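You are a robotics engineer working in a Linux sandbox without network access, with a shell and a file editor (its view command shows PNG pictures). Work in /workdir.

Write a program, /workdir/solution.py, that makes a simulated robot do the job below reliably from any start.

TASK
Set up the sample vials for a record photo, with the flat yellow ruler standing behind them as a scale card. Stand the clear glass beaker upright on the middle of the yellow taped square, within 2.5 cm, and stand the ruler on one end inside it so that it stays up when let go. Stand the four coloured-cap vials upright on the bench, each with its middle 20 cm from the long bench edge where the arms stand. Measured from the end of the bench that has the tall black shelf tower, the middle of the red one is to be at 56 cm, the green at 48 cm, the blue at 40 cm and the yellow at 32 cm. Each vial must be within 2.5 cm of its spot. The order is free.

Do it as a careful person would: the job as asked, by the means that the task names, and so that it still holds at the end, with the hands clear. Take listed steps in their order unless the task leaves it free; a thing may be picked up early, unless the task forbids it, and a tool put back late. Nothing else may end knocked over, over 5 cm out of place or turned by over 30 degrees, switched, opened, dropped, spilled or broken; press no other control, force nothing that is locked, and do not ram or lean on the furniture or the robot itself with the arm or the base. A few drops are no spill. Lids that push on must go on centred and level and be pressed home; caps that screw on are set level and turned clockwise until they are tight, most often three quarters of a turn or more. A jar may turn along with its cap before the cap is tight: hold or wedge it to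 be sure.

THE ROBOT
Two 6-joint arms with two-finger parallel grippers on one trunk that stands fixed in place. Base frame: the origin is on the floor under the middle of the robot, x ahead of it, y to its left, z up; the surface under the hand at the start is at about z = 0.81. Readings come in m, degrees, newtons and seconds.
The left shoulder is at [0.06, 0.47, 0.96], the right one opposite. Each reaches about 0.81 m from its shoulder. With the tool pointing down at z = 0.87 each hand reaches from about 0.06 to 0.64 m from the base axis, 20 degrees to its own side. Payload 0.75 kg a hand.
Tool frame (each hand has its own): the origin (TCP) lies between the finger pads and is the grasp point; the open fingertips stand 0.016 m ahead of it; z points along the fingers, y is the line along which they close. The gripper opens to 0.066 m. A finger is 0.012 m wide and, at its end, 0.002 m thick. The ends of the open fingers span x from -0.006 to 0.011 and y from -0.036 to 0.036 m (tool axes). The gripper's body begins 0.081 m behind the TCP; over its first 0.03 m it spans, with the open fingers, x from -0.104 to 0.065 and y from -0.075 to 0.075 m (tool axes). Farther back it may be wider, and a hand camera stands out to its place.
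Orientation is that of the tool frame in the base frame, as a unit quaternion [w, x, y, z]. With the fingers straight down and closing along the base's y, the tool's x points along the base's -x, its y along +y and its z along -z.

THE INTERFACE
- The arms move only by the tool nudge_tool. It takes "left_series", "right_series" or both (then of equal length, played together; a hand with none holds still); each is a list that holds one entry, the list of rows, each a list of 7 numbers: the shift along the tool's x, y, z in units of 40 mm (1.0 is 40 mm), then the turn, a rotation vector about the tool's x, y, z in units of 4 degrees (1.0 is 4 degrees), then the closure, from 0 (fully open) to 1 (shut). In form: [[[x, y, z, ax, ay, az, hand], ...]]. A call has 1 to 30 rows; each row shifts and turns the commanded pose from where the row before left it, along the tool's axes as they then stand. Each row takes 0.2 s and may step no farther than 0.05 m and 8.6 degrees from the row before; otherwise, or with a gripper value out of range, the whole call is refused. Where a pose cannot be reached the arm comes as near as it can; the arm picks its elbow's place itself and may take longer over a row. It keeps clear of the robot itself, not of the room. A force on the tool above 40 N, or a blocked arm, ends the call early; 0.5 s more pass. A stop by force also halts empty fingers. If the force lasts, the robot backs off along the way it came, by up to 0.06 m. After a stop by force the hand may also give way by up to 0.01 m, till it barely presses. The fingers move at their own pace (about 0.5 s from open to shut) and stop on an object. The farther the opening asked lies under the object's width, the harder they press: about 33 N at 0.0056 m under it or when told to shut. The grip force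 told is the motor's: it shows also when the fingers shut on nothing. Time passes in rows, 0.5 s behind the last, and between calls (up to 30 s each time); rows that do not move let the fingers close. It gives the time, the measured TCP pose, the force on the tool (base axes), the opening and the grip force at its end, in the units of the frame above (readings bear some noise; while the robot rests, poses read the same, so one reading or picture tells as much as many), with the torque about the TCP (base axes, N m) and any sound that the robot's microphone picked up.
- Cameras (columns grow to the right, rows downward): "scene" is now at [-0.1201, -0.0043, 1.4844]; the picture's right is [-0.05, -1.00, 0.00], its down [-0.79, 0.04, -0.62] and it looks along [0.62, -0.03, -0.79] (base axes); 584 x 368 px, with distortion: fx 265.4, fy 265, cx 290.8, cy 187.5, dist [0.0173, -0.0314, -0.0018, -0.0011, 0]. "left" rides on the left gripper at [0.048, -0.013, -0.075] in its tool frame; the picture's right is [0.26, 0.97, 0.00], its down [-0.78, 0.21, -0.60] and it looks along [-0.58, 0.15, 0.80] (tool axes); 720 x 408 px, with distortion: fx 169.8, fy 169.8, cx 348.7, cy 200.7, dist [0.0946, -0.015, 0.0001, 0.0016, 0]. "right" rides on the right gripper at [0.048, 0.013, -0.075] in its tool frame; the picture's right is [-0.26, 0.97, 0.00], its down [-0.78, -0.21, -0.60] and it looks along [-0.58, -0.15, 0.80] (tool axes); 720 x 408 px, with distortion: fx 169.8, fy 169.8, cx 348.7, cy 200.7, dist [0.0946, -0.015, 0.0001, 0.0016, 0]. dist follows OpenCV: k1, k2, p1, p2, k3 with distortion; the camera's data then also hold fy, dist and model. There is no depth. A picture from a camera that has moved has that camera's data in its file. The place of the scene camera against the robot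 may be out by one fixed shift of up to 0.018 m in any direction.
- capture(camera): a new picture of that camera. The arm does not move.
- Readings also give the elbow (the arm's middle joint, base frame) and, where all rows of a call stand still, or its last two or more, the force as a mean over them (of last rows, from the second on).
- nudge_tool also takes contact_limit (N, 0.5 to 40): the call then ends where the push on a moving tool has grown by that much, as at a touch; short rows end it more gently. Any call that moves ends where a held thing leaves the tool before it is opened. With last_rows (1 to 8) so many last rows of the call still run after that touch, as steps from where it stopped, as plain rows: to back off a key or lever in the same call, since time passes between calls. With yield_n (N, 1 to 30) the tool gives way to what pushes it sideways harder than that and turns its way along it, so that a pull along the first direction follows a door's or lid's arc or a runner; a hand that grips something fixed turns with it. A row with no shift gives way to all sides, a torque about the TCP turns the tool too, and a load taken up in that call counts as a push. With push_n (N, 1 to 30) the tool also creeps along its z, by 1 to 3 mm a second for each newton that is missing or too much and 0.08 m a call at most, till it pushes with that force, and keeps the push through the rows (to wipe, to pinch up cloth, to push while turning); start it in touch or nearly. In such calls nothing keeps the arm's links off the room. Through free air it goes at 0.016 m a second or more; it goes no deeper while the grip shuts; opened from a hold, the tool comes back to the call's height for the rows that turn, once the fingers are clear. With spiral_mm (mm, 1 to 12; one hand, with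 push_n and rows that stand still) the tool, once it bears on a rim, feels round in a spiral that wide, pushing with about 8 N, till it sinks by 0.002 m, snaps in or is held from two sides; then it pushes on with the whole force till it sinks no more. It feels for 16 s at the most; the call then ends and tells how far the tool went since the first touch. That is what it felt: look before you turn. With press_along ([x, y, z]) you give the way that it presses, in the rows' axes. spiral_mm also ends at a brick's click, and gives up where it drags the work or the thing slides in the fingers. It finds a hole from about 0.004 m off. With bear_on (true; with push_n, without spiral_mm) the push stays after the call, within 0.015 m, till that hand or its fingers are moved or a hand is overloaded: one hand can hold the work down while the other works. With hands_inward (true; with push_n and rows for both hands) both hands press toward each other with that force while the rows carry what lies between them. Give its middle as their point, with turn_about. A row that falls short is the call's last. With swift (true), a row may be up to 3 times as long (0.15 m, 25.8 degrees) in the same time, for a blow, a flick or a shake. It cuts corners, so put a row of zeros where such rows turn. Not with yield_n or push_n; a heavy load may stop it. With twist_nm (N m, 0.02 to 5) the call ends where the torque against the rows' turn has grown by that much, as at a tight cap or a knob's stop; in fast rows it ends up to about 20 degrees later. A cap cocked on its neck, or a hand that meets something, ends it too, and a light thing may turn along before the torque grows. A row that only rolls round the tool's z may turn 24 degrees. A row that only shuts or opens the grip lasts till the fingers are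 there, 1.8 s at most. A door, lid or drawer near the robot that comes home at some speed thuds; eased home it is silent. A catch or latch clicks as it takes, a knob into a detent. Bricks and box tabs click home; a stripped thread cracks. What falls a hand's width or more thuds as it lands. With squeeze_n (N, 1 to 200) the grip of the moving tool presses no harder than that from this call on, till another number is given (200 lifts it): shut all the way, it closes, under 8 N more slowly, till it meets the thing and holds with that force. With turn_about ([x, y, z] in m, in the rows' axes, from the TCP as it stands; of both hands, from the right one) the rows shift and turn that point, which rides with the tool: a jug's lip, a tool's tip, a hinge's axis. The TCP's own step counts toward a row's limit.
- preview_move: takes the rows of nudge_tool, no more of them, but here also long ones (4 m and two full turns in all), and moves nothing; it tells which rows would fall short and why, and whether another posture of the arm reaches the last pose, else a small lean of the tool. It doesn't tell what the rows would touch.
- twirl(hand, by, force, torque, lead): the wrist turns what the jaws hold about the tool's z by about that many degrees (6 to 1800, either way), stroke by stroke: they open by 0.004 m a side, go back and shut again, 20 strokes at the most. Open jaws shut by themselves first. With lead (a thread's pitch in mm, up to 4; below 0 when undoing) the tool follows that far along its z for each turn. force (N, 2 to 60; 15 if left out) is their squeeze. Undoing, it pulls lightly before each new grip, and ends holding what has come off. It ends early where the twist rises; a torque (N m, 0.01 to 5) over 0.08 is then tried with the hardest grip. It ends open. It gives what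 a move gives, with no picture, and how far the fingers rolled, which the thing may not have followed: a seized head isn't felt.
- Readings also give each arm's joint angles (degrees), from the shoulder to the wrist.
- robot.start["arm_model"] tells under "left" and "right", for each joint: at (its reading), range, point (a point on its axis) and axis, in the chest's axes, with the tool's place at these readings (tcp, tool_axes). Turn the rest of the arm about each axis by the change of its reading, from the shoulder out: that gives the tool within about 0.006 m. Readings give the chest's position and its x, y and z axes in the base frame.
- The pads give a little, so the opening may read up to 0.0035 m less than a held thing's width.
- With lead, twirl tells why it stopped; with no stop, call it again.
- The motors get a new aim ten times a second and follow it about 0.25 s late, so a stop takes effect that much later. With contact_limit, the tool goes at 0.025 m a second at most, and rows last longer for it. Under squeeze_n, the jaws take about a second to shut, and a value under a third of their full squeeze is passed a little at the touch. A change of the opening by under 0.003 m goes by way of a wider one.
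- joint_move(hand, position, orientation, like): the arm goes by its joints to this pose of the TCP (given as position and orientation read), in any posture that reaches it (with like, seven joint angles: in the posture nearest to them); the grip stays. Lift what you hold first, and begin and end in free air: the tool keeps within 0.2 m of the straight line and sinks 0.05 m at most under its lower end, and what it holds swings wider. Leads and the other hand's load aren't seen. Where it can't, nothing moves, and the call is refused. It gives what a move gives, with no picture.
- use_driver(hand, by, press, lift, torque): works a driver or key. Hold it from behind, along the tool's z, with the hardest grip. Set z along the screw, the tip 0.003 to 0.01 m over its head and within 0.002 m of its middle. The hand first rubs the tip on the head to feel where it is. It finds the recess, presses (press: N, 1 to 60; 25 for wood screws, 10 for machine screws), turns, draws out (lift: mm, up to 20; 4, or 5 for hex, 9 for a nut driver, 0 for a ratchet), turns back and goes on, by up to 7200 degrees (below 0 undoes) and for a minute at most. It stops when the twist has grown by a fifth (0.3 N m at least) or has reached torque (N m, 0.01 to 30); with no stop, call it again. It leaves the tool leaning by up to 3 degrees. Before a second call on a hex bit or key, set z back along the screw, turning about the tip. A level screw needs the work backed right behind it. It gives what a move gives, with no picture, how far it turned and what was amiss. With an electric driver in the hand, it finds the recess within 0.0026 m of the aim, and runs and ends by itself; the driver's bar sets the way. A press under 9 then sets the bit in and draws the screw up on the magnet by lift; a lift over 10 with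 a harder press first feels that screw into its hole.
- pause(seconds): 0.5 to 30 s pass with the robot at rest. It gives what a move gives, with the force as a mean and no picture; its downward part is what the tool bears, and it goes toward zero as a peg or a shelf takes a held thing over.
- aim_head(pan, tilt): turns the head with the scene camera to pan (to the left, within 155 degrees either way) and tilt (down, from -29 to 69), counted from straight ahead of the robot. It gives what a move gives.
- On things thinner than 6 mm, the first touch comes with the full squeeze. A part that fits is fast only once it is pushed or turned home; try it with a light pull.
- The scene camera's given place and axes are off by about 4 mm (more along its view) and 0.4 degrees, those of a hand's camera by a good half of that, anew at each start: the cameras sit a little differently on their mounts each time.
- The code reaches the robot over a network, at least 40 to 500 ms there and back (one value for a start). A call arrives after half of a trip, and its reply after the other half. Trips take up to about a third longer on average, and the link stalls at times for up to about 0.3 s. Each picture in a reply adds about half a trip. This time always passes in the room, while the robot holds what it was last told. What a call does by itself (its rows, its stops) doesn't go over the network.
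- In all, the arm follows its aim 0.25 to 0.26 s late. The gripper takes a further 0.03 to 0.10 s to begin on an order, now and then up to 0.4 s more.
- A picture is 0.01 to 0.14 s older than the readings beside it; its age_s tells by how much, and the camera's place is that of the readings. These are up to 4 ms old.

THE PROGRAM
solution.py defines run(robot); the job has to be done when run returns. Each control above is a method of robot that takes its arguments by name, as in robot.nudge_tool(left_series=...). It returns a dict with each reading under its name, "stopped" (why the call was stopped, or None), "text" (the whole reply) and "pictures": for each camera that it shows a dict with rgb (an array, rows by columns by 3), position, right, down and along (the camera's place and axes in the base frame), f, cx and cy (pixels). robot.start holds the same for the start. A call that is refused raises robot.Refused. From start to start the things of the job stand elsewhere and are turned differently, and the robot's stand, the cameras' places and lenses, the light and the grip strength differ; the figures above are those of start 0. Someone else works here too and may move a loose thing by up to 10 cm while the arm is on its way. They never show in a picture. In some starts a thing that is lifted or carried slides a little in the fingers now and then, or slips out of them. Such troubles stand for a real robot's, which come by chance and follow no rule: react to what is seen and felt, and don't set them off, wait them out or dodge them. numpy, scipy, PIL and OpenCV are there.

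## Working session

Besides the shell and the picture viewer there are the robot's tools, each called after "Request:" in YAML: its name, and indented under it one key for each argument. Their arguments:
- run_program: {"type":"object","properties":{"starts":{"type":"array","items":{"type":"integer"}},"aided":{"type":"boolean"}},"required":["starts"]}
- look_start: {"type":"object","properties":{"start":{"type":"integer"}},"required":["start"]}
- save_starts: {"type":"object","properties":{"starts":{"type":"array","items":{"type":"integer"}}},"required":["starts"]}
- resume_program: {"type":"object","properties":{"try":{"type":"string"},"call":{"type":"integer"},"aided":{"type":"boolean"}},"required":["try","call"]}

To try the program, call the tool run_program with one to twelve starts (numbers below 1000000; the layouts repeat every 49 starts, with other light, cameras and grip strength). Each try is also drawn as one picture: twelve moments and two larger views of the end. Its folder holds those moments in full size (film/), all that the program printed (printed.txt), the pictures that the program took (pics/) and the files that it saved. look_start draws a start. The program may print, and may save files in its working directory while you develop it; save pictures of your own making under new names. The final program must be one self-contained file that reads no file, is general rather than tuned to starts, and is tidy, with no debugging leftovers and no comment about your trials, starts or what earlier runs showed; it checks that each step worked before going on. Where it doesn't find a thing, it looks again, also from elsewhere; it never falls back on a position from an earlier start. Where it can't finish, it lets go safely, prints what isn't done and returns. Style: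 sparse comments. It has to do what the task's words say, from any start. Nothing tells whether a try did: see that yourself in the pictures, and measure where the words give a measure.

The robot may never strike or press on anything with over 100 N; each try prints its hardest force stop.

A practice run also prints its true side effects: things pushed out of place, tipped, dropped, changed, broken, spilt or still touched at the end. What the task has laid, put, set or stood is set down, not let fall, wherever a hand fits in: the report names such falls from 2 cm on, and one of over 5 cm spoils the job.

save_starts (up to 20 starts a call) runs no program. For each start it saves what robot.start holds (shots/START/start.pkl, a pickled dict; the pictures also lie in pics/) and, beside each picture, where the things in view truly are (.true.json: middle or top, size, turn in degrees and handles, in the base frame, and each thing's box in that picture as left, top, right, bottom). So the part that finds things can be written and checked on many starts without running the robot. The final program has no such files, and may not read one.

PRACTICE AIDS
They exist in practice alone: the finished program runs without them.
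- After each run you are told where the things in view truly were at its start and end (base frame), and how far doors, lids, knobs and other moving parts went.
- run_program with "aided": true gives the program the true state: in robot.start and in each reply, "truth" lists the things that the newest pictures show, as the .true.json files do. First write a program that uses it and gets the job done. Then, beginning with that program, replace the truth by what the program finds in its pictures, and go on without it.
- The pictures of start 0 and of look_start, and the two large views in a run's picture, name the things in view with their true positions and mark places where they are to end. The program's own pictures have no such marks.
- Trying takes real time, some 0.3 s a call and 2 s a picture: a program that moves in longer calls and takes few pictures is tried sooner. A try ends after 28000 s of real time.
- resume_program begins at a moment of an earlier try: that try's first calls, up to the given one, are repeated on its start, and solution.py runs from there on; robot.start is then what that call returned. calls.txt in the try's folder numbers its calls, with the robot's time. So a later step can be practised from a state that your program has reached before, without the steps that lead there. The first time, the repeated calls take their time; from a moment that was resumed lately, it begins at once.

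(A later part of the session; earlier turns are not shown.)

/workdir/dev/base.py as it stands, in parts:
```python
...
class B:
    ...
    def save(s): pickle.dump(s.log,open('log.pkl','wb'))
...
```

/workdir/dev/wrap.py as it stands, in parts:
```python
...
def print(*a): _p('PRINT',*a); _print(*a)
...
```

Request:
run_program:
  starts: [2003,2008,2013,2018,2023,2028,2033,2038,2043,2048]
  aided: false

```text
start 2003: the program ran to its end; ended at 322 s after 153 calls; force stops 0; side effects: none; picture: runs/042_start2003/film.png
truly, at the start (base frame, m): sample vial middle [0.334, 0.244, 0.833], turned 147.0 degrees; black bench top [0.588, 0.215, 0.81], turned -90.0 degrees; sample vial middle [0.401, 0.197, 0.833], turned 4.0 degrees; lab beaker middle [0.598, -0.064, 0.857], turned -41.0 degrees; yellow taped square top [0.542, 0.04, 0.81], turned -90.0 degrees; ruler middle [0.279, 0.066, 0.811], turned -80.0 degrees; sample vial middle [0.301, -0.219, 0.833], turned 4.0 degrees; sample vial middle [0.373, -0.206, 0.833], turned -59.0 degrees; microplate lid middle [0.5, 0.19, 0.823], turned -90.0 degrees; microplate middle [0.5, 0.19, 0.817], turned -90.0 degrees; vial rack middle [0.513, 0.36, 0.824], turned -90.0 degrees
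truly, at the end (base frame, m): sample vial middle [0.438, 0.165, 0.833], turned 172.0 degrees; black bench top [0.588, 0.215, 0.81], turned -90.0 degrees; sample vial middle [0.434, 0.088, 0.833], turned -3.0 degrees; lab beaker middle [0.538, 0.042, 0.857], turned -43.0 degrees; yellow taped square top [0.542, 0.04, 0.81], turned -90.0 degrees; ruler middle [0.589, 0.028, 0.951], turned -15.0 degrees; sample vial middle [0.438, 0.009, 0.833], turned 33.0 degrees; sample vial middle [0.435, -0.069, 0.833], turned -53.0 degrees; vial rack middle [0.513, 0.36, 0.824], turned -90.0 degrees; microplate middle [0.508, 0.535, 0.817], turned -88.0 degrees; microplate lid middle [0.5, 0.19, 0.823], turned -90.0 degrees; microplate middle [0.5, 0.19, 0.817], turned -90.0 degrees; test weight stand middle [0.508, 0.71, 0.818], turned -90.0 degrees
truly, parts that move: front clamp jaw slides from -1 (shut) to 3 (open) mm: -1.1 at the start, -1.1 to -1.1 on the way, -1.1 at the end; rear clamp jaw slides from -1 (shut) to 3 (open) mm: -1.1 at the start, -1.1 to -1.1 on the way, -1.1 at the end; clamp valve turns from 0 (shut) to 90 (open) degrees: 0 at the start, 0 to 0 on the way, 0 at the end
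everything is in place

start 2008: the program ran to its end; ended at 382 s after 159 calls; force stops 0; side effects: none; picture: runs/042_start2008/film.png
truly, at the start (base frame, m): sample vial middle [0.333, 0.223, 0.833], turned -176.0 degrees; black bench top [0.588, 0.165, 0.81], turned -90.0 degrees; sample vial middle [0.404, 0.179, 0.833], turned -136.0 degrees; lab beaker middle [0.555, -0.298, 0.857], turned -142.0 degrees; yellow taped square top [0.542, -0.01, 0.81], turned -90.0 degrees; ruler middle [0.257, -0.022, 0.811], turned 90.0 degrees; sample vial middle [0.332, -0.243, 0.833], turned 146.0 degrees; sample vial middle [0.392, -0.261, 0.833], turned -107.0 degrees; microplate lid middle [0.512, 0.14, 0.823], turned -90.0 degrees; microplate middle [0.512, 0.14, 0.817], turned -90.0 degrees; vial rack middle [0.525, 0.31, 0.824], turned -90.0 degrees
truly, at the end (base frame, m): sample vial middle [0.435, 0.114, 0.833], turned 172.0 degrees; black bench top [0.588, 0.165, 0.81], turned -90.0 degrees; sample vial middle [0.433, 0.035, 0.833], turned -169.0 degrees; lab beaker middle [0.539, -0.015, 0.857], turned -128.0 degrees; yellow taped square top [0.542, -0.01, 0.81], turned -90.0 degrees; ruler middle [0.588, 0.005, 0.95], turned 22.0 degrees; sample vial middle [0.438, -0.041, 0.833], turned -164.0 degrees; sample vial middle [0.437, -0.123, 0.833], turned -96.0 degrees; microplate middle [0.52, 0.485, 0.817], turned -88.0 degrees; vial rack middle [0.525, 0.31, 0.824], turned -90.0 degrees; twenty gram test weight middle [0.52, 0.626, 0.827], turned -90.0 degrees; test weight stand middle [0.52, 0.66, 0.818], turned -90.0 degrees; microplate lid middle [0.512, 0.14, 0.823], turned -90.0 degrees; hundred gram test weight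 middle [0.52, 0.692, 0.835], turned -90.0 degrees; microplate middle [0.512, 0.14, 0.817], turned -90.0 degrees
truly, parts that move: front clamp jaw slides from -1 (shut) to 3 (open) mm: -1.1 at the start, -1.1 to -1.1 on the way, -1.1 at the end; clamp valve turns from 0 (shut) to 90 (open) degrees: 0 at the start, 0 to 0 on the way, 0 at the end
everything is in place

start 2013: the program ran to its end; ended at 325 s after 151 calls; force stops 0; side effects: none; picture: runs/042_start2013/film.png
truly, at the start (base frame, m): sample vial middle [0.427, 0.249, 0.833], turned -91.0 degrees; black bench top [0.588, 0.165, 0.81], turned -90.0 degrees; sample vial middle [0.507, 0.209, 0.833], turned -56.0 degrees; lab beaker middle [0.637, -0.193, 0.857], turned -141.0 degrees; yellow taped square top [0.542, -0.01, 0.81], turned -90.0 degrees; ruler middle [0.349, -0.081, 0.811], turned 91.0 degrees; sample vial middle [0.394, -0.225, 0.833], turned 134.0 degrees; sample vial middle [0.482, -0.214, 0.833], turned -26.0 degrees; microplate lid middle [0.594, 0.14, 0.823], turned -90.0 degrees; microplate middle [0.594, 0.14, 0.817], turned -90.0 degrees
truly, at the end (base frame, m): sample vial middle [0.437, 0.113, 0.833], turned -103.0 degrees; black bench top [0.588, 0.165, 0.81], turned -90.0 degrees; sample vial middle [0.438, 0.033, 0.833], turned -85.0 degrees; lab beaker middle [0.542, -0.003, 0.857], turned -122.0 degrees; yellow taped square top [0.542, -0.01, 0.81], turned -90.0 degrees; ruler middle [0.588, 0.021, 0.95], turned 28.0 degrees; sample vial middle [0.432, -0.043, 0.833], turned 148.0 degrees; sample vial middle [0.434, -0.12, 0.833], turned -13.0 degrees; microplate middle [0.602, 0.485, 0.817], turned -88.0 degrees; vial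 rack middle [0.607, 0.31, 0.824], turned -90.0 degrees; twenty gram test weight middle [0.602, 0.626, 0.827], turned -90.0 degrees
truly, parts that move: front clamp jaw slides from -1 (shut) to 3 (open) mm: -1.1 at the start, -1.1 to -1.1 on the way, -1.1 at the end; rear clamp jaw slides from -1 (shut) to 3 (open) mm: -1.1 at the start, -1.1 to -1.1 on the way, -1.1 at the end; clamp valve turns from 0 (shut) to 90 (open) degrees: 0 at the start, 0 to 0 on the way, 0 at the end; air pump switch turns from 0 (shut) to 90 (open) degrees: 0 at the start, 0 to 0 on the way, 0 at the end; emergency stop slides from 0 (shut) to 6 (open) mm: 0 at the start, 0 to 0 on the way, 0 at the end; shaker heat dial turns from -60 (shut) to 60 (open) degrees: -60 at the start, -60 to -60 on the way, -60 at the end
everything is in place

start 2018: the program ran to its end; ended at 385 s after 158 calls; force stops 0; side effects: none; picture: runs/042_start2018/film.png
truly, at the start (base frame, m): sample vial middle [0.412, 0.223, 0.833], turned -15.0 degrees; black bench top [0.588, 0.165, 0.81], turned -90.0 degrees; sample vial middle [0.464, 0.208, 0.833], turned -66.0 degrees; lab beaker middle [0.493, -0.164, 0.857], turned 84.0 degrees; yellow taped square top [0.542, -0.01, 0.81], turned -90.0 degrees; ruler middle [0.341, -0.008, 0.811], turned -107.0 degrees; sample vial middle [0.402, -0.254, 0.833], turned -3.0 degrees; sample vial middle [0.485, -0.276, 0.833], turned -23.0 degrees; microplate lid middle [0.571, 0.14, 0.823], turned -90.0 degrees; microplate middle [0.571, 0.14, 0.817], turned -90.0 degrees
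truly, at the end (base frame, m): sample vial middle [0.436, 0.112, 0.833], turned -25.0 degrees; black bench top [0.588, 0.165, 0.81], turned -90.0 degrees; sample vial middle [0.437, 0.032, 0.833], turned -106.0 degrees; lab beaker middle [0.542, -0.015, 0.857], turned 79.0 degrees; yellow taped square top [0.542, -0.01, 0.81], turned -90.0 degrees; ruler middle [0.59, 0.005, 0.951], turned -159.0 degrees; sample vial middle [0.437, -0.049, 0.833], turned 14.0 degrees; sample vial middle [0.436, -0.125, 0.833], turned -5.0 degrees; microplate middle [0.579, 0.485, 0.817], turned -88.0 degrees; vial rack middle [0.584, 0.31, 0.824], turned -90.0 degrees; twenty gram test weight middle [0.579, 0.626, 0.827], turned -90.0 degrees; fifty gram test weight middle [0.579, 0.657, 0.831], turned -90.0 degrees
truly, parts that move: front clamp jaw slides from -1 (shut) to 3 (open) mm: -1.1 at the start, -1.1 to -1.1 on the way, -1.1 at the end; rear clamp jaw slides from -1 (shut) to 3 (open) mm: -1.1 at the start, -1.1 to -1.1 on the way, -1.1 at the end; clamp valve turns from 0 (shut) to 90 (open) degrees: 0 at the start, 0 to 0 on the way, 0 at the end; air pump switch turns from 0 (shut) to 90 (open) degrees: 0 at the start, 0 to 0 on the way, 0 at the end; emergency stop slides from 0 (shut) to 6 (open) mm: 0 at the start, 0 to 0 on the way, 0 at the end
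everything is in place

start 2023: the program ran to its end; ended at 314 s after 154 calls; force stops 0; side effects: none; picture: runs/042_start2023/film.png
truly, at the start (base frame, m): sample vial middle [0.424, 0.185, 0.833], turned 17.0 degrees; black bench top [0.588, 0.165, 0.81], turned -90.0 degrees; sample vial middle [0.487, 0.149, 0.833], turned 153.0 degrees; lab beaker middle [0.601, -0.265, 0.857], turned 146.0 degrees; yellow taped square top [0.542, -0.01, 0.81], turned -90.0 degrees; ruler middle [0.328, 0.019, 0.811], turned -105.0 degrees; sample vial middle [0.385, -0.295, 0.833], turned 115.0 degrees; sample vial middle [0.458, -0.267, 0.833], turned -27.0 degrees; microplate lid middle [0.585, 0.14, 0.823], turned -90.0 degrees; microplate middle [0.585, 0.14, 0.817], turned -90.0 degrees
truly, at the end (base frame, m): sample vial middle [0.434, 0.113, 0.833], turned 12.0 degrees; black bench top [0.588, 0.165, 0.81], turned -90.0 degrees; sample vial middle [0.436, 0.031, 0.833], turned 141.0 degrees; lab beaker middle [0.544, -0.014, 0.857], turned 157.0 degrees; yellow taped square top [0.542, -0.01, 0.81], turned -90.0 degrees; ruler middle [0.59, 0.006, 0.952], turned -156.0 degrees; sample vial middle [0.435, -0.046, 0.833], turned 147.0 degrees; sample vial middle [0.435, -0.126, 0.833], turned -11.0 degrees; microplate middle [0.593, 0.485, 0.817], turned -88.0 degrees; vial rack middle [0.598, 0.31, 0.824], turned -90.0 degrees; twenty gram test weight middle [0.593, 0.626, 0.827], turned -90.0 degrees
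truly, parts that move: front clamp jaw slides from -1 (shut) to 3 (open) mm: -1.1 at the start, -1.1 to -1.1 on the way, -1.1 at the end; rear clamp jaw slides from -1 (shut) to 3 (open) mm: -1.1 at the start, -1.1 to -1.1 on the way, -1.1 at the end; clamp valve turns from 0 (shut) to 90 (open) degrees: 0 at the start, 0 to 0 on the way, 0 at the end; emergency stop slides from 0 (shut) to 6 (open) mm: 0 at the start, 0 to 0 on the way, 0 at the end; air pump switch turns from 0 (shut) to 90 (open) degrees: 0 at the start, 0 to 0 on the way, 0 at the end
everything is in place

start 2028: the program ran to its end; ended at 375 s after 157 calls; force stops 0; side effects: none; picture: runs/042_start2028/film.png
truly, at the start (base frame, m): sample vial middle [0.409, 0.28, 0.833], turned -90.0 degrees; black bench top [0.588, 0.215, 0.81], turned -90.0 degrees; sample vial middle [0.491, 0.235, 0.833], turned -41.0 degrees; lab beaker middle [0.56, -0.146, 0.857], turned 158.0 degrees; yellow taped square top [0.542, 0.04, 0.81], turned -90.0 degrees; ruler middle [0.312, 0.077, 0.811], turned 62.0 degrees; sample vial middle [0.387, -0.199, 0.833], turned -71.0 degrees; sample vial middle [0.463, -0.22, 0.833], turned 126.0 degrees; microplate lid middle [0.581, 0.19, 0.823], turned -90.0 degrees; microplate middle [0.581, 0.19, 0.817], turned -90.0 degrees
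truly, at the end (base frame, m): sample vial middle [0.437, 0.166, 0.833], turned -114.0 degrees; black bench top [0.588, 0.215, 0.81], turned -90.0 degrees; sample vial middle [0.438, 0.086, 0.833], turned -57.0 degrees; lab beaker middle [0.539, 0.034, 0.857], turned 158.0 degrees; yellow taped square top [0.542, 0.04, 0.81], turned -90.0 degrees; ruler middle [0.586, 0.019, 0.951], turned 162.0 degrees; sample vial middle [0.435, 0.009, 0.833], turned -36.0 degrees; sample vial middle [0.434, -0.071, 0.833], turned 141.0 degrees; vial rack middle [0.594, 0.36, 0.824], turned -90.0 degrees; microplate middle [0.589, 0.535, 0.817], turned -88.0 degrees; microplate lid middle [0.581, 0.19, 0.823], turned -90.0 degrees; microplate middle [0.581, 0.19, 0.817], turned -90.0 degrees
truly, parts that move: front clamp jaw slides from -1 (shut) to 3 (open) mm: -1.1 at the start, -1.1 to -1.1 on the way, -1.1 at the end; rear clamp jaw slides from -1 (shut) to 3 (open) mm: -1.1 at the start, -1.1 to -1.1 on the way, -1.1 at the end; clamp valve turns from 0 (shut) to 90 (open) degrees: 0 at the start, 0 to 0 on the way, 0 at the end; emergency stop slides from 0 (shut) to 6 (open) mm: 0 at the start, 0 to 0 on the way, 0 at the end; air pump switch turns from 0 (shut) to 90 (open) degrees: 0 at the start, 0 to 0 on the way, 0 at the end
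everything is in place

start 2033: the program ran to its end; ended at 356 s after 162 calls; force stops 0; side effects: none; picture: runs/042_start2033/film.png
truly, at the start (base frame, m): sample vial middle [0.407, 0.258, 0.833], turned 13.0 degrees; black bench top [0.588, 0.215, 0.81], turned -90.0 degrees; sample vial middle [0.492, 0.233, 0.833], turned -89.0 degrees; lab beaker middle [0.641, -0.073, 0.857], turned -180.0 degrees; yellow taped square top [0.542, 0.04, 0.81], turned -90.0 degrees; ruler middle [0.353, 0.102, 0.811], turned 93.0 degrees; sample vial middle [0.382, -0.23, 0.833], turned -98.0 degrees; sample vial middle [0.46, -0.203, 0.833], turned -12.0 degrees; microplate lid middle [0.589, 0.19, 0.823], turned -90.0 degrees; microplate middle [0.589, 0.19, 0.817], turned -90.0 degrees
truly, at the end (base frame, m): sample vial middle [0.438, 0.161, 0.833], turned 5.0 degrees; black bench top [0.588, 0.215, 0.81], turned -90.0 degrees; sample vial middle [0.437, 0.083, 0.833], turned -106.0 degrees; lab beaker middle [0.537, 0.035, 0.857], turned -164.0 degrees; yellow taped square top [0.542, 0.04, 0.81], turned -90.0 degrees; ruler middle [0.588, 0.022, 0.95], turned 166.0 degrees; sample vial middle [0.434, 0.007, 0.833], turned -59.0 degrees; sample vial middle [0.433, -0.071, 0.833], turned 1.0 degrees; vial rack middle [0.602, 0.36, 0.824], turned -90.0 degrees; microplate middle [0.597, 0.535, 0.817], turned -88.0 degrees; microplate lid middle [0.589, 0.19, 0.823], turned -90.0 degrees; microplate middle [0.589, 0.19, 0.817], turned -90.0 degrees
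truly, parts that move: front clamp jaw slides from -1 (shut) to 3 (open) mm: -1.1 at the start, -1.1 to -1.1 on the way, -1.1 at the end; rear clamp jaw slides from -1 (shut) to 3 (open) mm: -1.1 at the start, -1.1 to -1.1 on the way, -1.1 at the end; clamp valve turns from 0 (shut) to 90 (open) degrees: 0 at the start, 0 to 0 on the way, 0 at the end; emergency stop slides from 0 (shut) to 6 (open) mm: 0 at the start, 0 to 0 on the way, 0 at the end; air pump switch turns from 0 (shut) to 90 (open) degrees: 0 at the start, 0 to 0 on the way, 0 at the end
everything is in place

start 2038: the program ran to its end; ended at 434 s after 207 calls; force stops 0; side effects: none; picture: runs/042_start2038/film.png
truly, at the start (base frame, m): sample vial middle [0.476, 0.315, 0.833], turned 59.0 degrees; black bench top [0.638, 0.265, 0.81], turned -90.0 degrees; sample vial middle [0.558, 0.279, 0.833], turned 123.0 degrees; lab beaker middle [0.519, 0.008, 0.857], turned 95.0 degrees; yellow taped square top [0.592, 0.09, 0.81], turned -90.0 degrees; ruler middle [0.397, 0.114, 0.811], turned 73.0 degrees; sample vial middle [0.451, -0.16, 0.833], turned -178.0 degrees; sample vial middle [0.535, -0.134, 0.833], turned -170.0 degrees; microplate lid middle [0.639, 0.24, 0.823], turned -90.0 degrees; microplate middle [0.639, 0.24, 0.817], turned -90.0 degrees
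truly, at the end (base frame, m): sample vial middle [0.487, 0.213, 0.833], turned 48.0 degrees; black bench top [0.638, 0.265, 0.81], turned -90.0 degrees; sample vial middle [0.486, 0.134, 0.833], turned 107.0 degrees; lab beaker middle [0.597, 0.082, 0.857], turned 116.0 degrees; yellow taped square top [0.592, 0.09, 0.81], turned -90.0 degrees; ruler middle [0.645, 0.071, 0.951], turned 166.0 degrees; sample vial middle [0.485, 0.057, 0.833], turned -140.0 degrees; sample vial middle [0.483, -0.022, 0.833], turned -135.0 degrees; vial rack middle [0.652, 0.41, 0.824], turned -90.0 degrees; microplate lid middle [0.639, 0.24, 0.823], turned -90.0 degrees
truly, parts that move: front clamp jaw slides from -1 (shut) to 3 (open) mm: -1.1 at the start, -1.1 to -1.1 on the way, -1.1 at the end; rear clamp jaw slides from -1 (shut) to 3 (open) mm: -1.1 at the start, -1.1 to -1.1 on the way, -1.1 at the end; clamp valve turns from 0 (shut) to 90 (open) degrees: 0 at the start, 0 to 0 on the way, 0 at the end; emergency stop slides from 0 (shut) to 6 (open) mm: 0 at the start, 0 to 0 on the way, 0 at the end; air pump switch turns from 0 (shut) to 90 (open) degrees: 0 at the start, 0 to 0 on the way, 0 at the end
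ruler: the left arm was stopped: stopped in row 9 (left hand): the held thing left the tool; the commanded pose is now the measured one
ruler: the left arm was stopped: stopped in row 6 (left hand): the held thing left the tool; the commanded pose is now the measured one
everything is in place

start 2043: the program ran to its end; ended at 324 s after 157 calls; force stops 0; side effects: none; picture: runs/042_start2043/film.png
truly, at the start (base frame, m): sample vial middle [0.416, 0.265, 0.833], turned -131.0 degrees; black bench top [0.588, 0.215, 0.81], turned -90.0 degrees; sample vial middle [0.488, 0.261, 0.833], turned -35.0 degrees; lab beaker middle [0.584, -0.185, 0.857], turned -125.0 degrees; yellow taped square top [0.542, 0.04, 0.81], turned -90.0 degrees; ruler middle [0.345, 0.04, 0.811], turned -90.0 degrees; sample vial middle [0.412, -0.148, 0.833], turned -94.0 degrees; sample vial middle [0.482, -0.165, 0.833], turned 171.0 degrees; microplate lid middle [0.597, 0.19, 0.823], turned -90.0 degrees; microplate middle [0.597, 0.19, 0.817], turned -90.0 degrees
truly, at the end (base frame, m): sample vial middle [0.435, 0.165, 0.833], turned -141.0 degrees; black bench top [0.588, 0.215, 0.81], turned -90.0 degrees; sample vial middle [0.434, 0.083, 0.833], turned -55.0 degrees; lab beaker middle [0.544, 0.034, 0.857], turned -121.0 degrees; yellow taped square top [0.542, 0.04, 0.81], turned -90.0 degrees; ruler middle [0.591, 0.019, 0.952], turned -17.0 degrees; sample vial middle [0.439, 0.005, 0.833], turned -62.0 degrees; sample vial middle [0.438, -0.072, 0.833], turned -177.0 degrees; vial rack middle [0.61, 0.36, 0.824], turned -90.0 degrees; microplate middle [0.605, 0.535, 0.817], turned -88.0 degrees; microplate lid middle [0.597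, 0.19, 0.823], turned -90.0 degrees; microplate middle [0.597, 0.19, 0.817], turned -90.0 degrees
truly, parts that move: front clamp jaw slides from -1 (shut) to 3 (open) mm: -1.1 at the start, -1.1 to -1.1 on the way, -1.1 at the end; rear clamp jaw slides from -1 (shut) to 3 (open) mm: -1.1 at the start, -1.1 to -1.1 on the way, -1.1 at the end; clamp valve turns from 0 (shut) to 90 (open) degrees: 0 at the start, 0 to 0 on the way, 0 at the end; air pump switch turns from 0 (shut) to 90 (open) degrees: 0 at the start, 0 to 0 on the way, 0 at the end; emergency stop slides from 0 (shut) to 6 (open) mm: 0 at the start, 0 to 0 on the way, 0 at the end
everything is in place

start 2048: the program ran to its end; ended at 371 s after 160 calls; force stops 0; side effects: none; picture: runs/042_start2048/film.png
truly, at the start (base frame, m): sample vial middle [0.387, 0.231, 0.833], turned -51.0 degrees; black bench top [0.588, 0.165, 0.81], turned -90.0 degrees; sample vial middle [0.47, 0.218, 0.833], turned 75.0 degrees; lab beaker middle [0.638, -0.044, 0.857], turned -69.0 degrees; yellow taped square top [0.542, -0.01, 0.81], turned -90.0 degrees; ruler middle [0.312, -0.05, 0.811], turned -84.0 degrees; sample vial middle [0.391, -0.276, 0.833], turned -165.0 degrees; sample vial middle [0.451, -0.288, 0.833], turned 55.0 degrees; microplate lid middle [0.567, 0.14, 0.823], turned -90.0 degrees; microplate middle [0.567, 0.14, 0.817], turned -90.0 degrees
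truly, at the end (base frame, m): sample vial middle [0.434, 0.109, 0.833], turned -57.0 degrees; black bench top [0.588, 0.165, 0.81], turned -90.0 degrees; sample vial middle [0.433, 0.032, 0.833], turned 33.0 degrees; lab beaker middle [0.535, -0.014, 0.857], turned -70.0 degrees; yellow taped square top [0.542, -0.01, 0.81], turned -90.0 degrees; ruler middle [0.582, 0.006, 0.951], turned -156.0 degrees; sample vial middle [0.433, -0.044, 0.833], turned -140.0 degrees; sample vial middle [0.436, -0.123, 0.833], turned 74.0 degrees; microplate middle [0.575, 0.485, 0.817], turned -88.0 degrees; vial rack middle [0.58, 0.31, 0.824], turned -90.0 degrees; twenty gram test weight middle [0.575, 0.626, 0.827], turned -90.0 degrees; fifty gram test weight middle [0.575, 0.657, 0.831], turned -90.0 degrees
truly, parts that move: front clamp jaw slides from -1 (shut) to 3 (open) mm: -1.1 at the start, -1.1 to -1.1 on the way, -1.1 at the end; rear clamp jaw slides from -1 (shut) to 3 (open) mm: -1.1 at the start, -1.1 to -1.1 on the way, -1.1 at the end; clamp valve turns from 0 (shut) to 90 (open) degrees: 0 at the start, 0 to 0 on the way, 0 at the end; air pump switch turns from 0 (shut) to 90 (open) degrees: 0 at the start, 0 to 0 on the way, 0 at the end; emergency stop slides from 0 (shut) to 6 (open) mm: 0 at the start, 0 to 0 on the way, 0 at the end
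everything is in place
```

```bash
cd /workdir; ls runs/042_start2038/film runs/042_start2038/pics | head -40; grep -n -i "left the tool" runs/042_start2038/calls.txt | head
python3 - <<'E'
import numpy as np, glob
from PIL import Image, ImageDraw
D={2003:((.542,.04),(.538,.042),[(.438,.165),(.434,.088),(.438,.009),(.435,-.069)]),
2008:((.542,-.01),(.539,-.015),[(.435,.114),(.433,.035),(.438,-.041),(.437,-.123)]),
2013:((.542,-.01),(.542,-.003),[(.437,.113),(.438,.033),(.432,-.043),(.434,-.12)]),
2018:((.542,-.01),(.542,-.015),[(.436,.112),(.437,.032),(.437,-.049),(.436,-.125)]),
2023:((.542,-.01),(.544,-.014),[(.434,.113),(.436,.031),(.435,-.046),(.435,-.126)]),
2028:((.542,.04),(.539,.034),[(.437,.166),(.438,.086),(.435,.009),(.434,-.071)]),
2033:((.542,.04),(.537,.035),[(.438,.161),(.437,.083),(.434,.007),(.433,-.071)]),
2038:((.592,.09),(.597,.082),[(.487,.213),(.486,.134),(.485,.057),(.483,-.022)]),
2043:((.542,.04),(.544,.034),[(.435,.165),(.434,.083),(.439,.005),(.438,-.072)]),
2048:((.542,-.01),(.535,-.014),[(.434,.109),(.433,.032),(.433,-.044),(.436,-.123)])}
W=np.array([(-.104,y) for y in(.13,.05,-.03,-.11)]);M=np.array([(-.112,y) for y in(.12,.04,-.04,-.12)])
for s,(q,b,v) in D.items():
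    q=np.array(q);v=np.array(v)-q
    print(s,'beaker %.0f'%(1e3*np.linalg.norm(b-q)),'vials words %.0f'%(1e3*np.linalg.norm(v-W,axis=1).max()),'marks %.0f'%(1e3*np.linalg.norm(v-M,axis=1).max()))
ims=[]
for s in D:
    p=sorted(glob.glob(f'runs/042_start{s}/pics/*scene.png'))[-1]
    im=Image.open(p).convert('RGB').crop((150,40,440,280)).resize((435,360)); ImageDraw.Draw(im).text((5,5),str(s),fill=(255,0,255)); ims.append(im)
S=Image.new('RGB',(435*4,360*3))
for i,im in enumerate(ims): S.paste(im,(435*(i%4),360*(i//4)))
S.save('view/ends_042.png')
E
```

```text
runs/042_start2038/film:
00_0s.png
01_21s.png
02_56s.png
03_87s.png
04_111s.png
05_140s.png
06_182s.png
07_222s.png
08_253s.png
09_302s.png
10_389s.png
11_434s.png

runs/042_start2038/pics:
000_left.json
000_left.png
000_right.json
000_right.png
000_scene.json
000_scene.png
005_scene.json
005_scene.png
006_right.json
006_right.png
007_left.json
007_left.png
012_scene.json
012_scene.png
013_right.json
013_right.png
014_left.json
014_left.png
024_scene.json
024_scene.png
025_right.json
025_right.png
026_left.json
026_left.png
029_left.json
2003 beaker 4 vials words 5 marks 12
2008 beaker 6 vials words 7 marks 12
2013 beaker 7 vials words 7 marks 11
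2018 beaker 5 vials words 9 marks 8
2023 beaker 4 vials words 9 marks 6
2028 beaker 7 vials words 4 marks 10
2033 beaker 7 vials words 9 marks 9
2038 beaker 9 vials words 7 marks 9
2043 beaker 6 vials words 8 marks 11
2048 beaker 8 vials words 12 marks 9
```

View /workdir/runs/042_start2038/film.png

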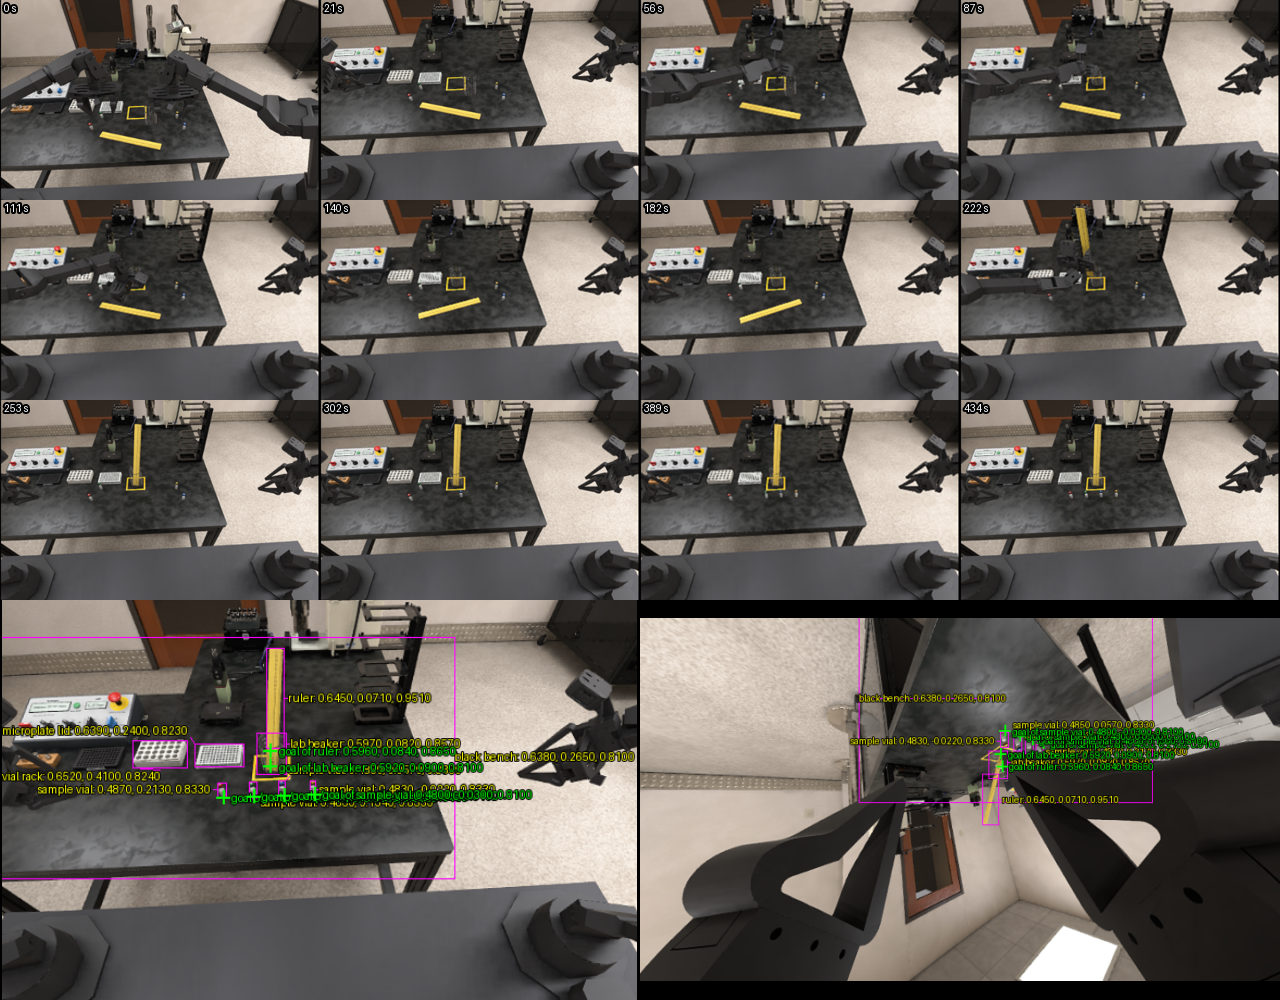

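View /workdir/view/ends_042.png

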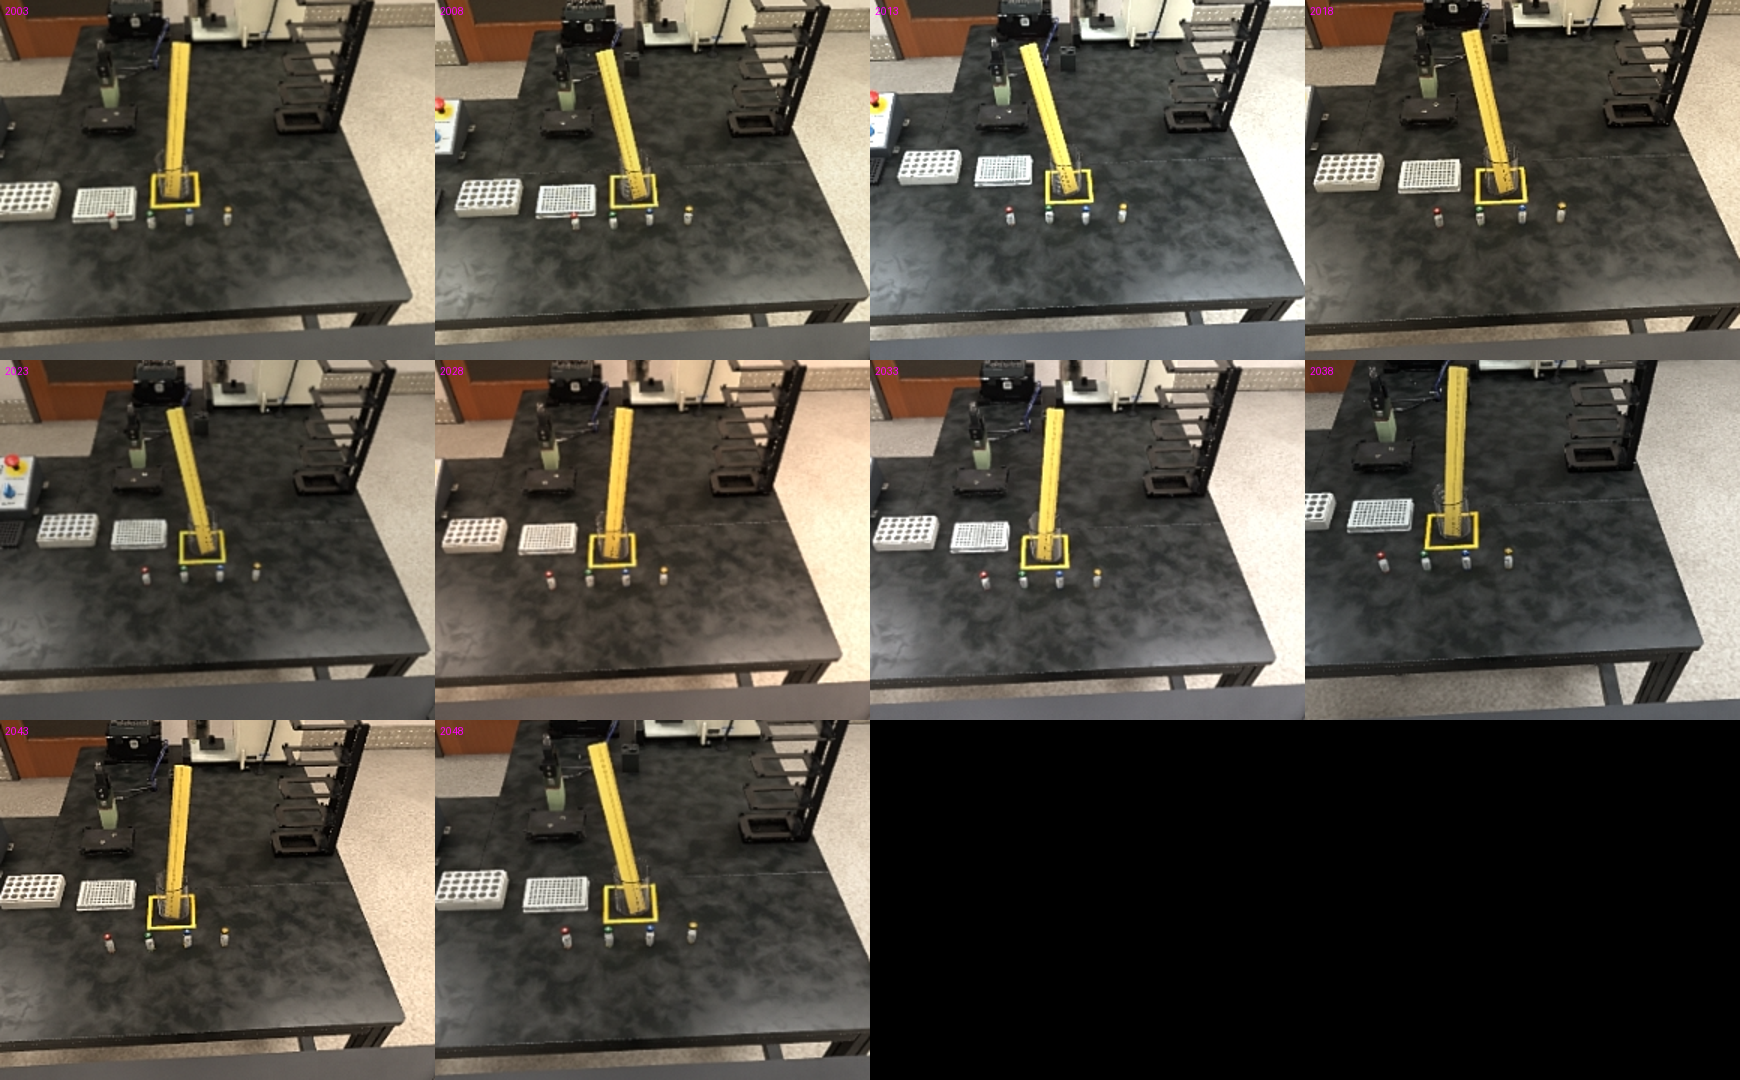

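```bash
cd /workdir/runs; n=0; for d in 037_* 038_* 039_* 040_* 041_* 042_*; do if cmp -s $d/solution.py ../solution.py; then n=$((n+1)); grep -v "^everything is in place" $d/printed.txt | cut -c1-110 | sed "s/^/$d: /"; grep -q "everything is in place" $d/printed.txt || echo "$d NOT DONE"; else echo "$d: other version"; fi; done; echo tries $n
```

```text
037_start29: ruler: the left arm was stopped: stopped in row 11 (left hand): the held thing left the tool; the commanded po
038_start32: ruler: it is not where it was
038_start34: ruler: it is not where it was
038_start36: ruler: it is not where it was
039_start40: beaker: it is not where it was
039_start41: ruler: the left arm was stopped: stopped in row 9 (left hand): the held thing left the tool; the commanded pos
039_start44: ruler: it is not where it was
039_start48: ruler: the right arm was stopped: stopped in row 7 (right hand): the held thing left the tool; the commanded p
040_start35: other version
041_start1006: ruler: it is not where it was
041_start1006: ruler: the left arm was stopped: stopped in row 8 (left hand): the held thing left the tool; the commanded pos
041_start1006: ruler: the left arm was stopped: stopped in row 13 (left hand): the held thing left the tool; the commanded po
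041_start1011: ruler: the right arm was stopped: stopped in row 11 (right hand): the held thing left the tool; the commanded 
041_start1021: ruler: the left arm was stopped: stopped in row 8 (left hand): the held thing left the tool; the commanded pos
041_start1056: ruler: the left arm was stopped: stopped in row 11 (left hand): the held thing left the tool; the commanded po
042_start2038: ruler: the left arm was stopped: stopped in row 9 (left hand): the held thing left the tool; the commanded pos
042_start2038: ruler: the left arm was stopped: stopped in row 6 (left hand): the held thing left the tool; the commanded pos
tries 51
```

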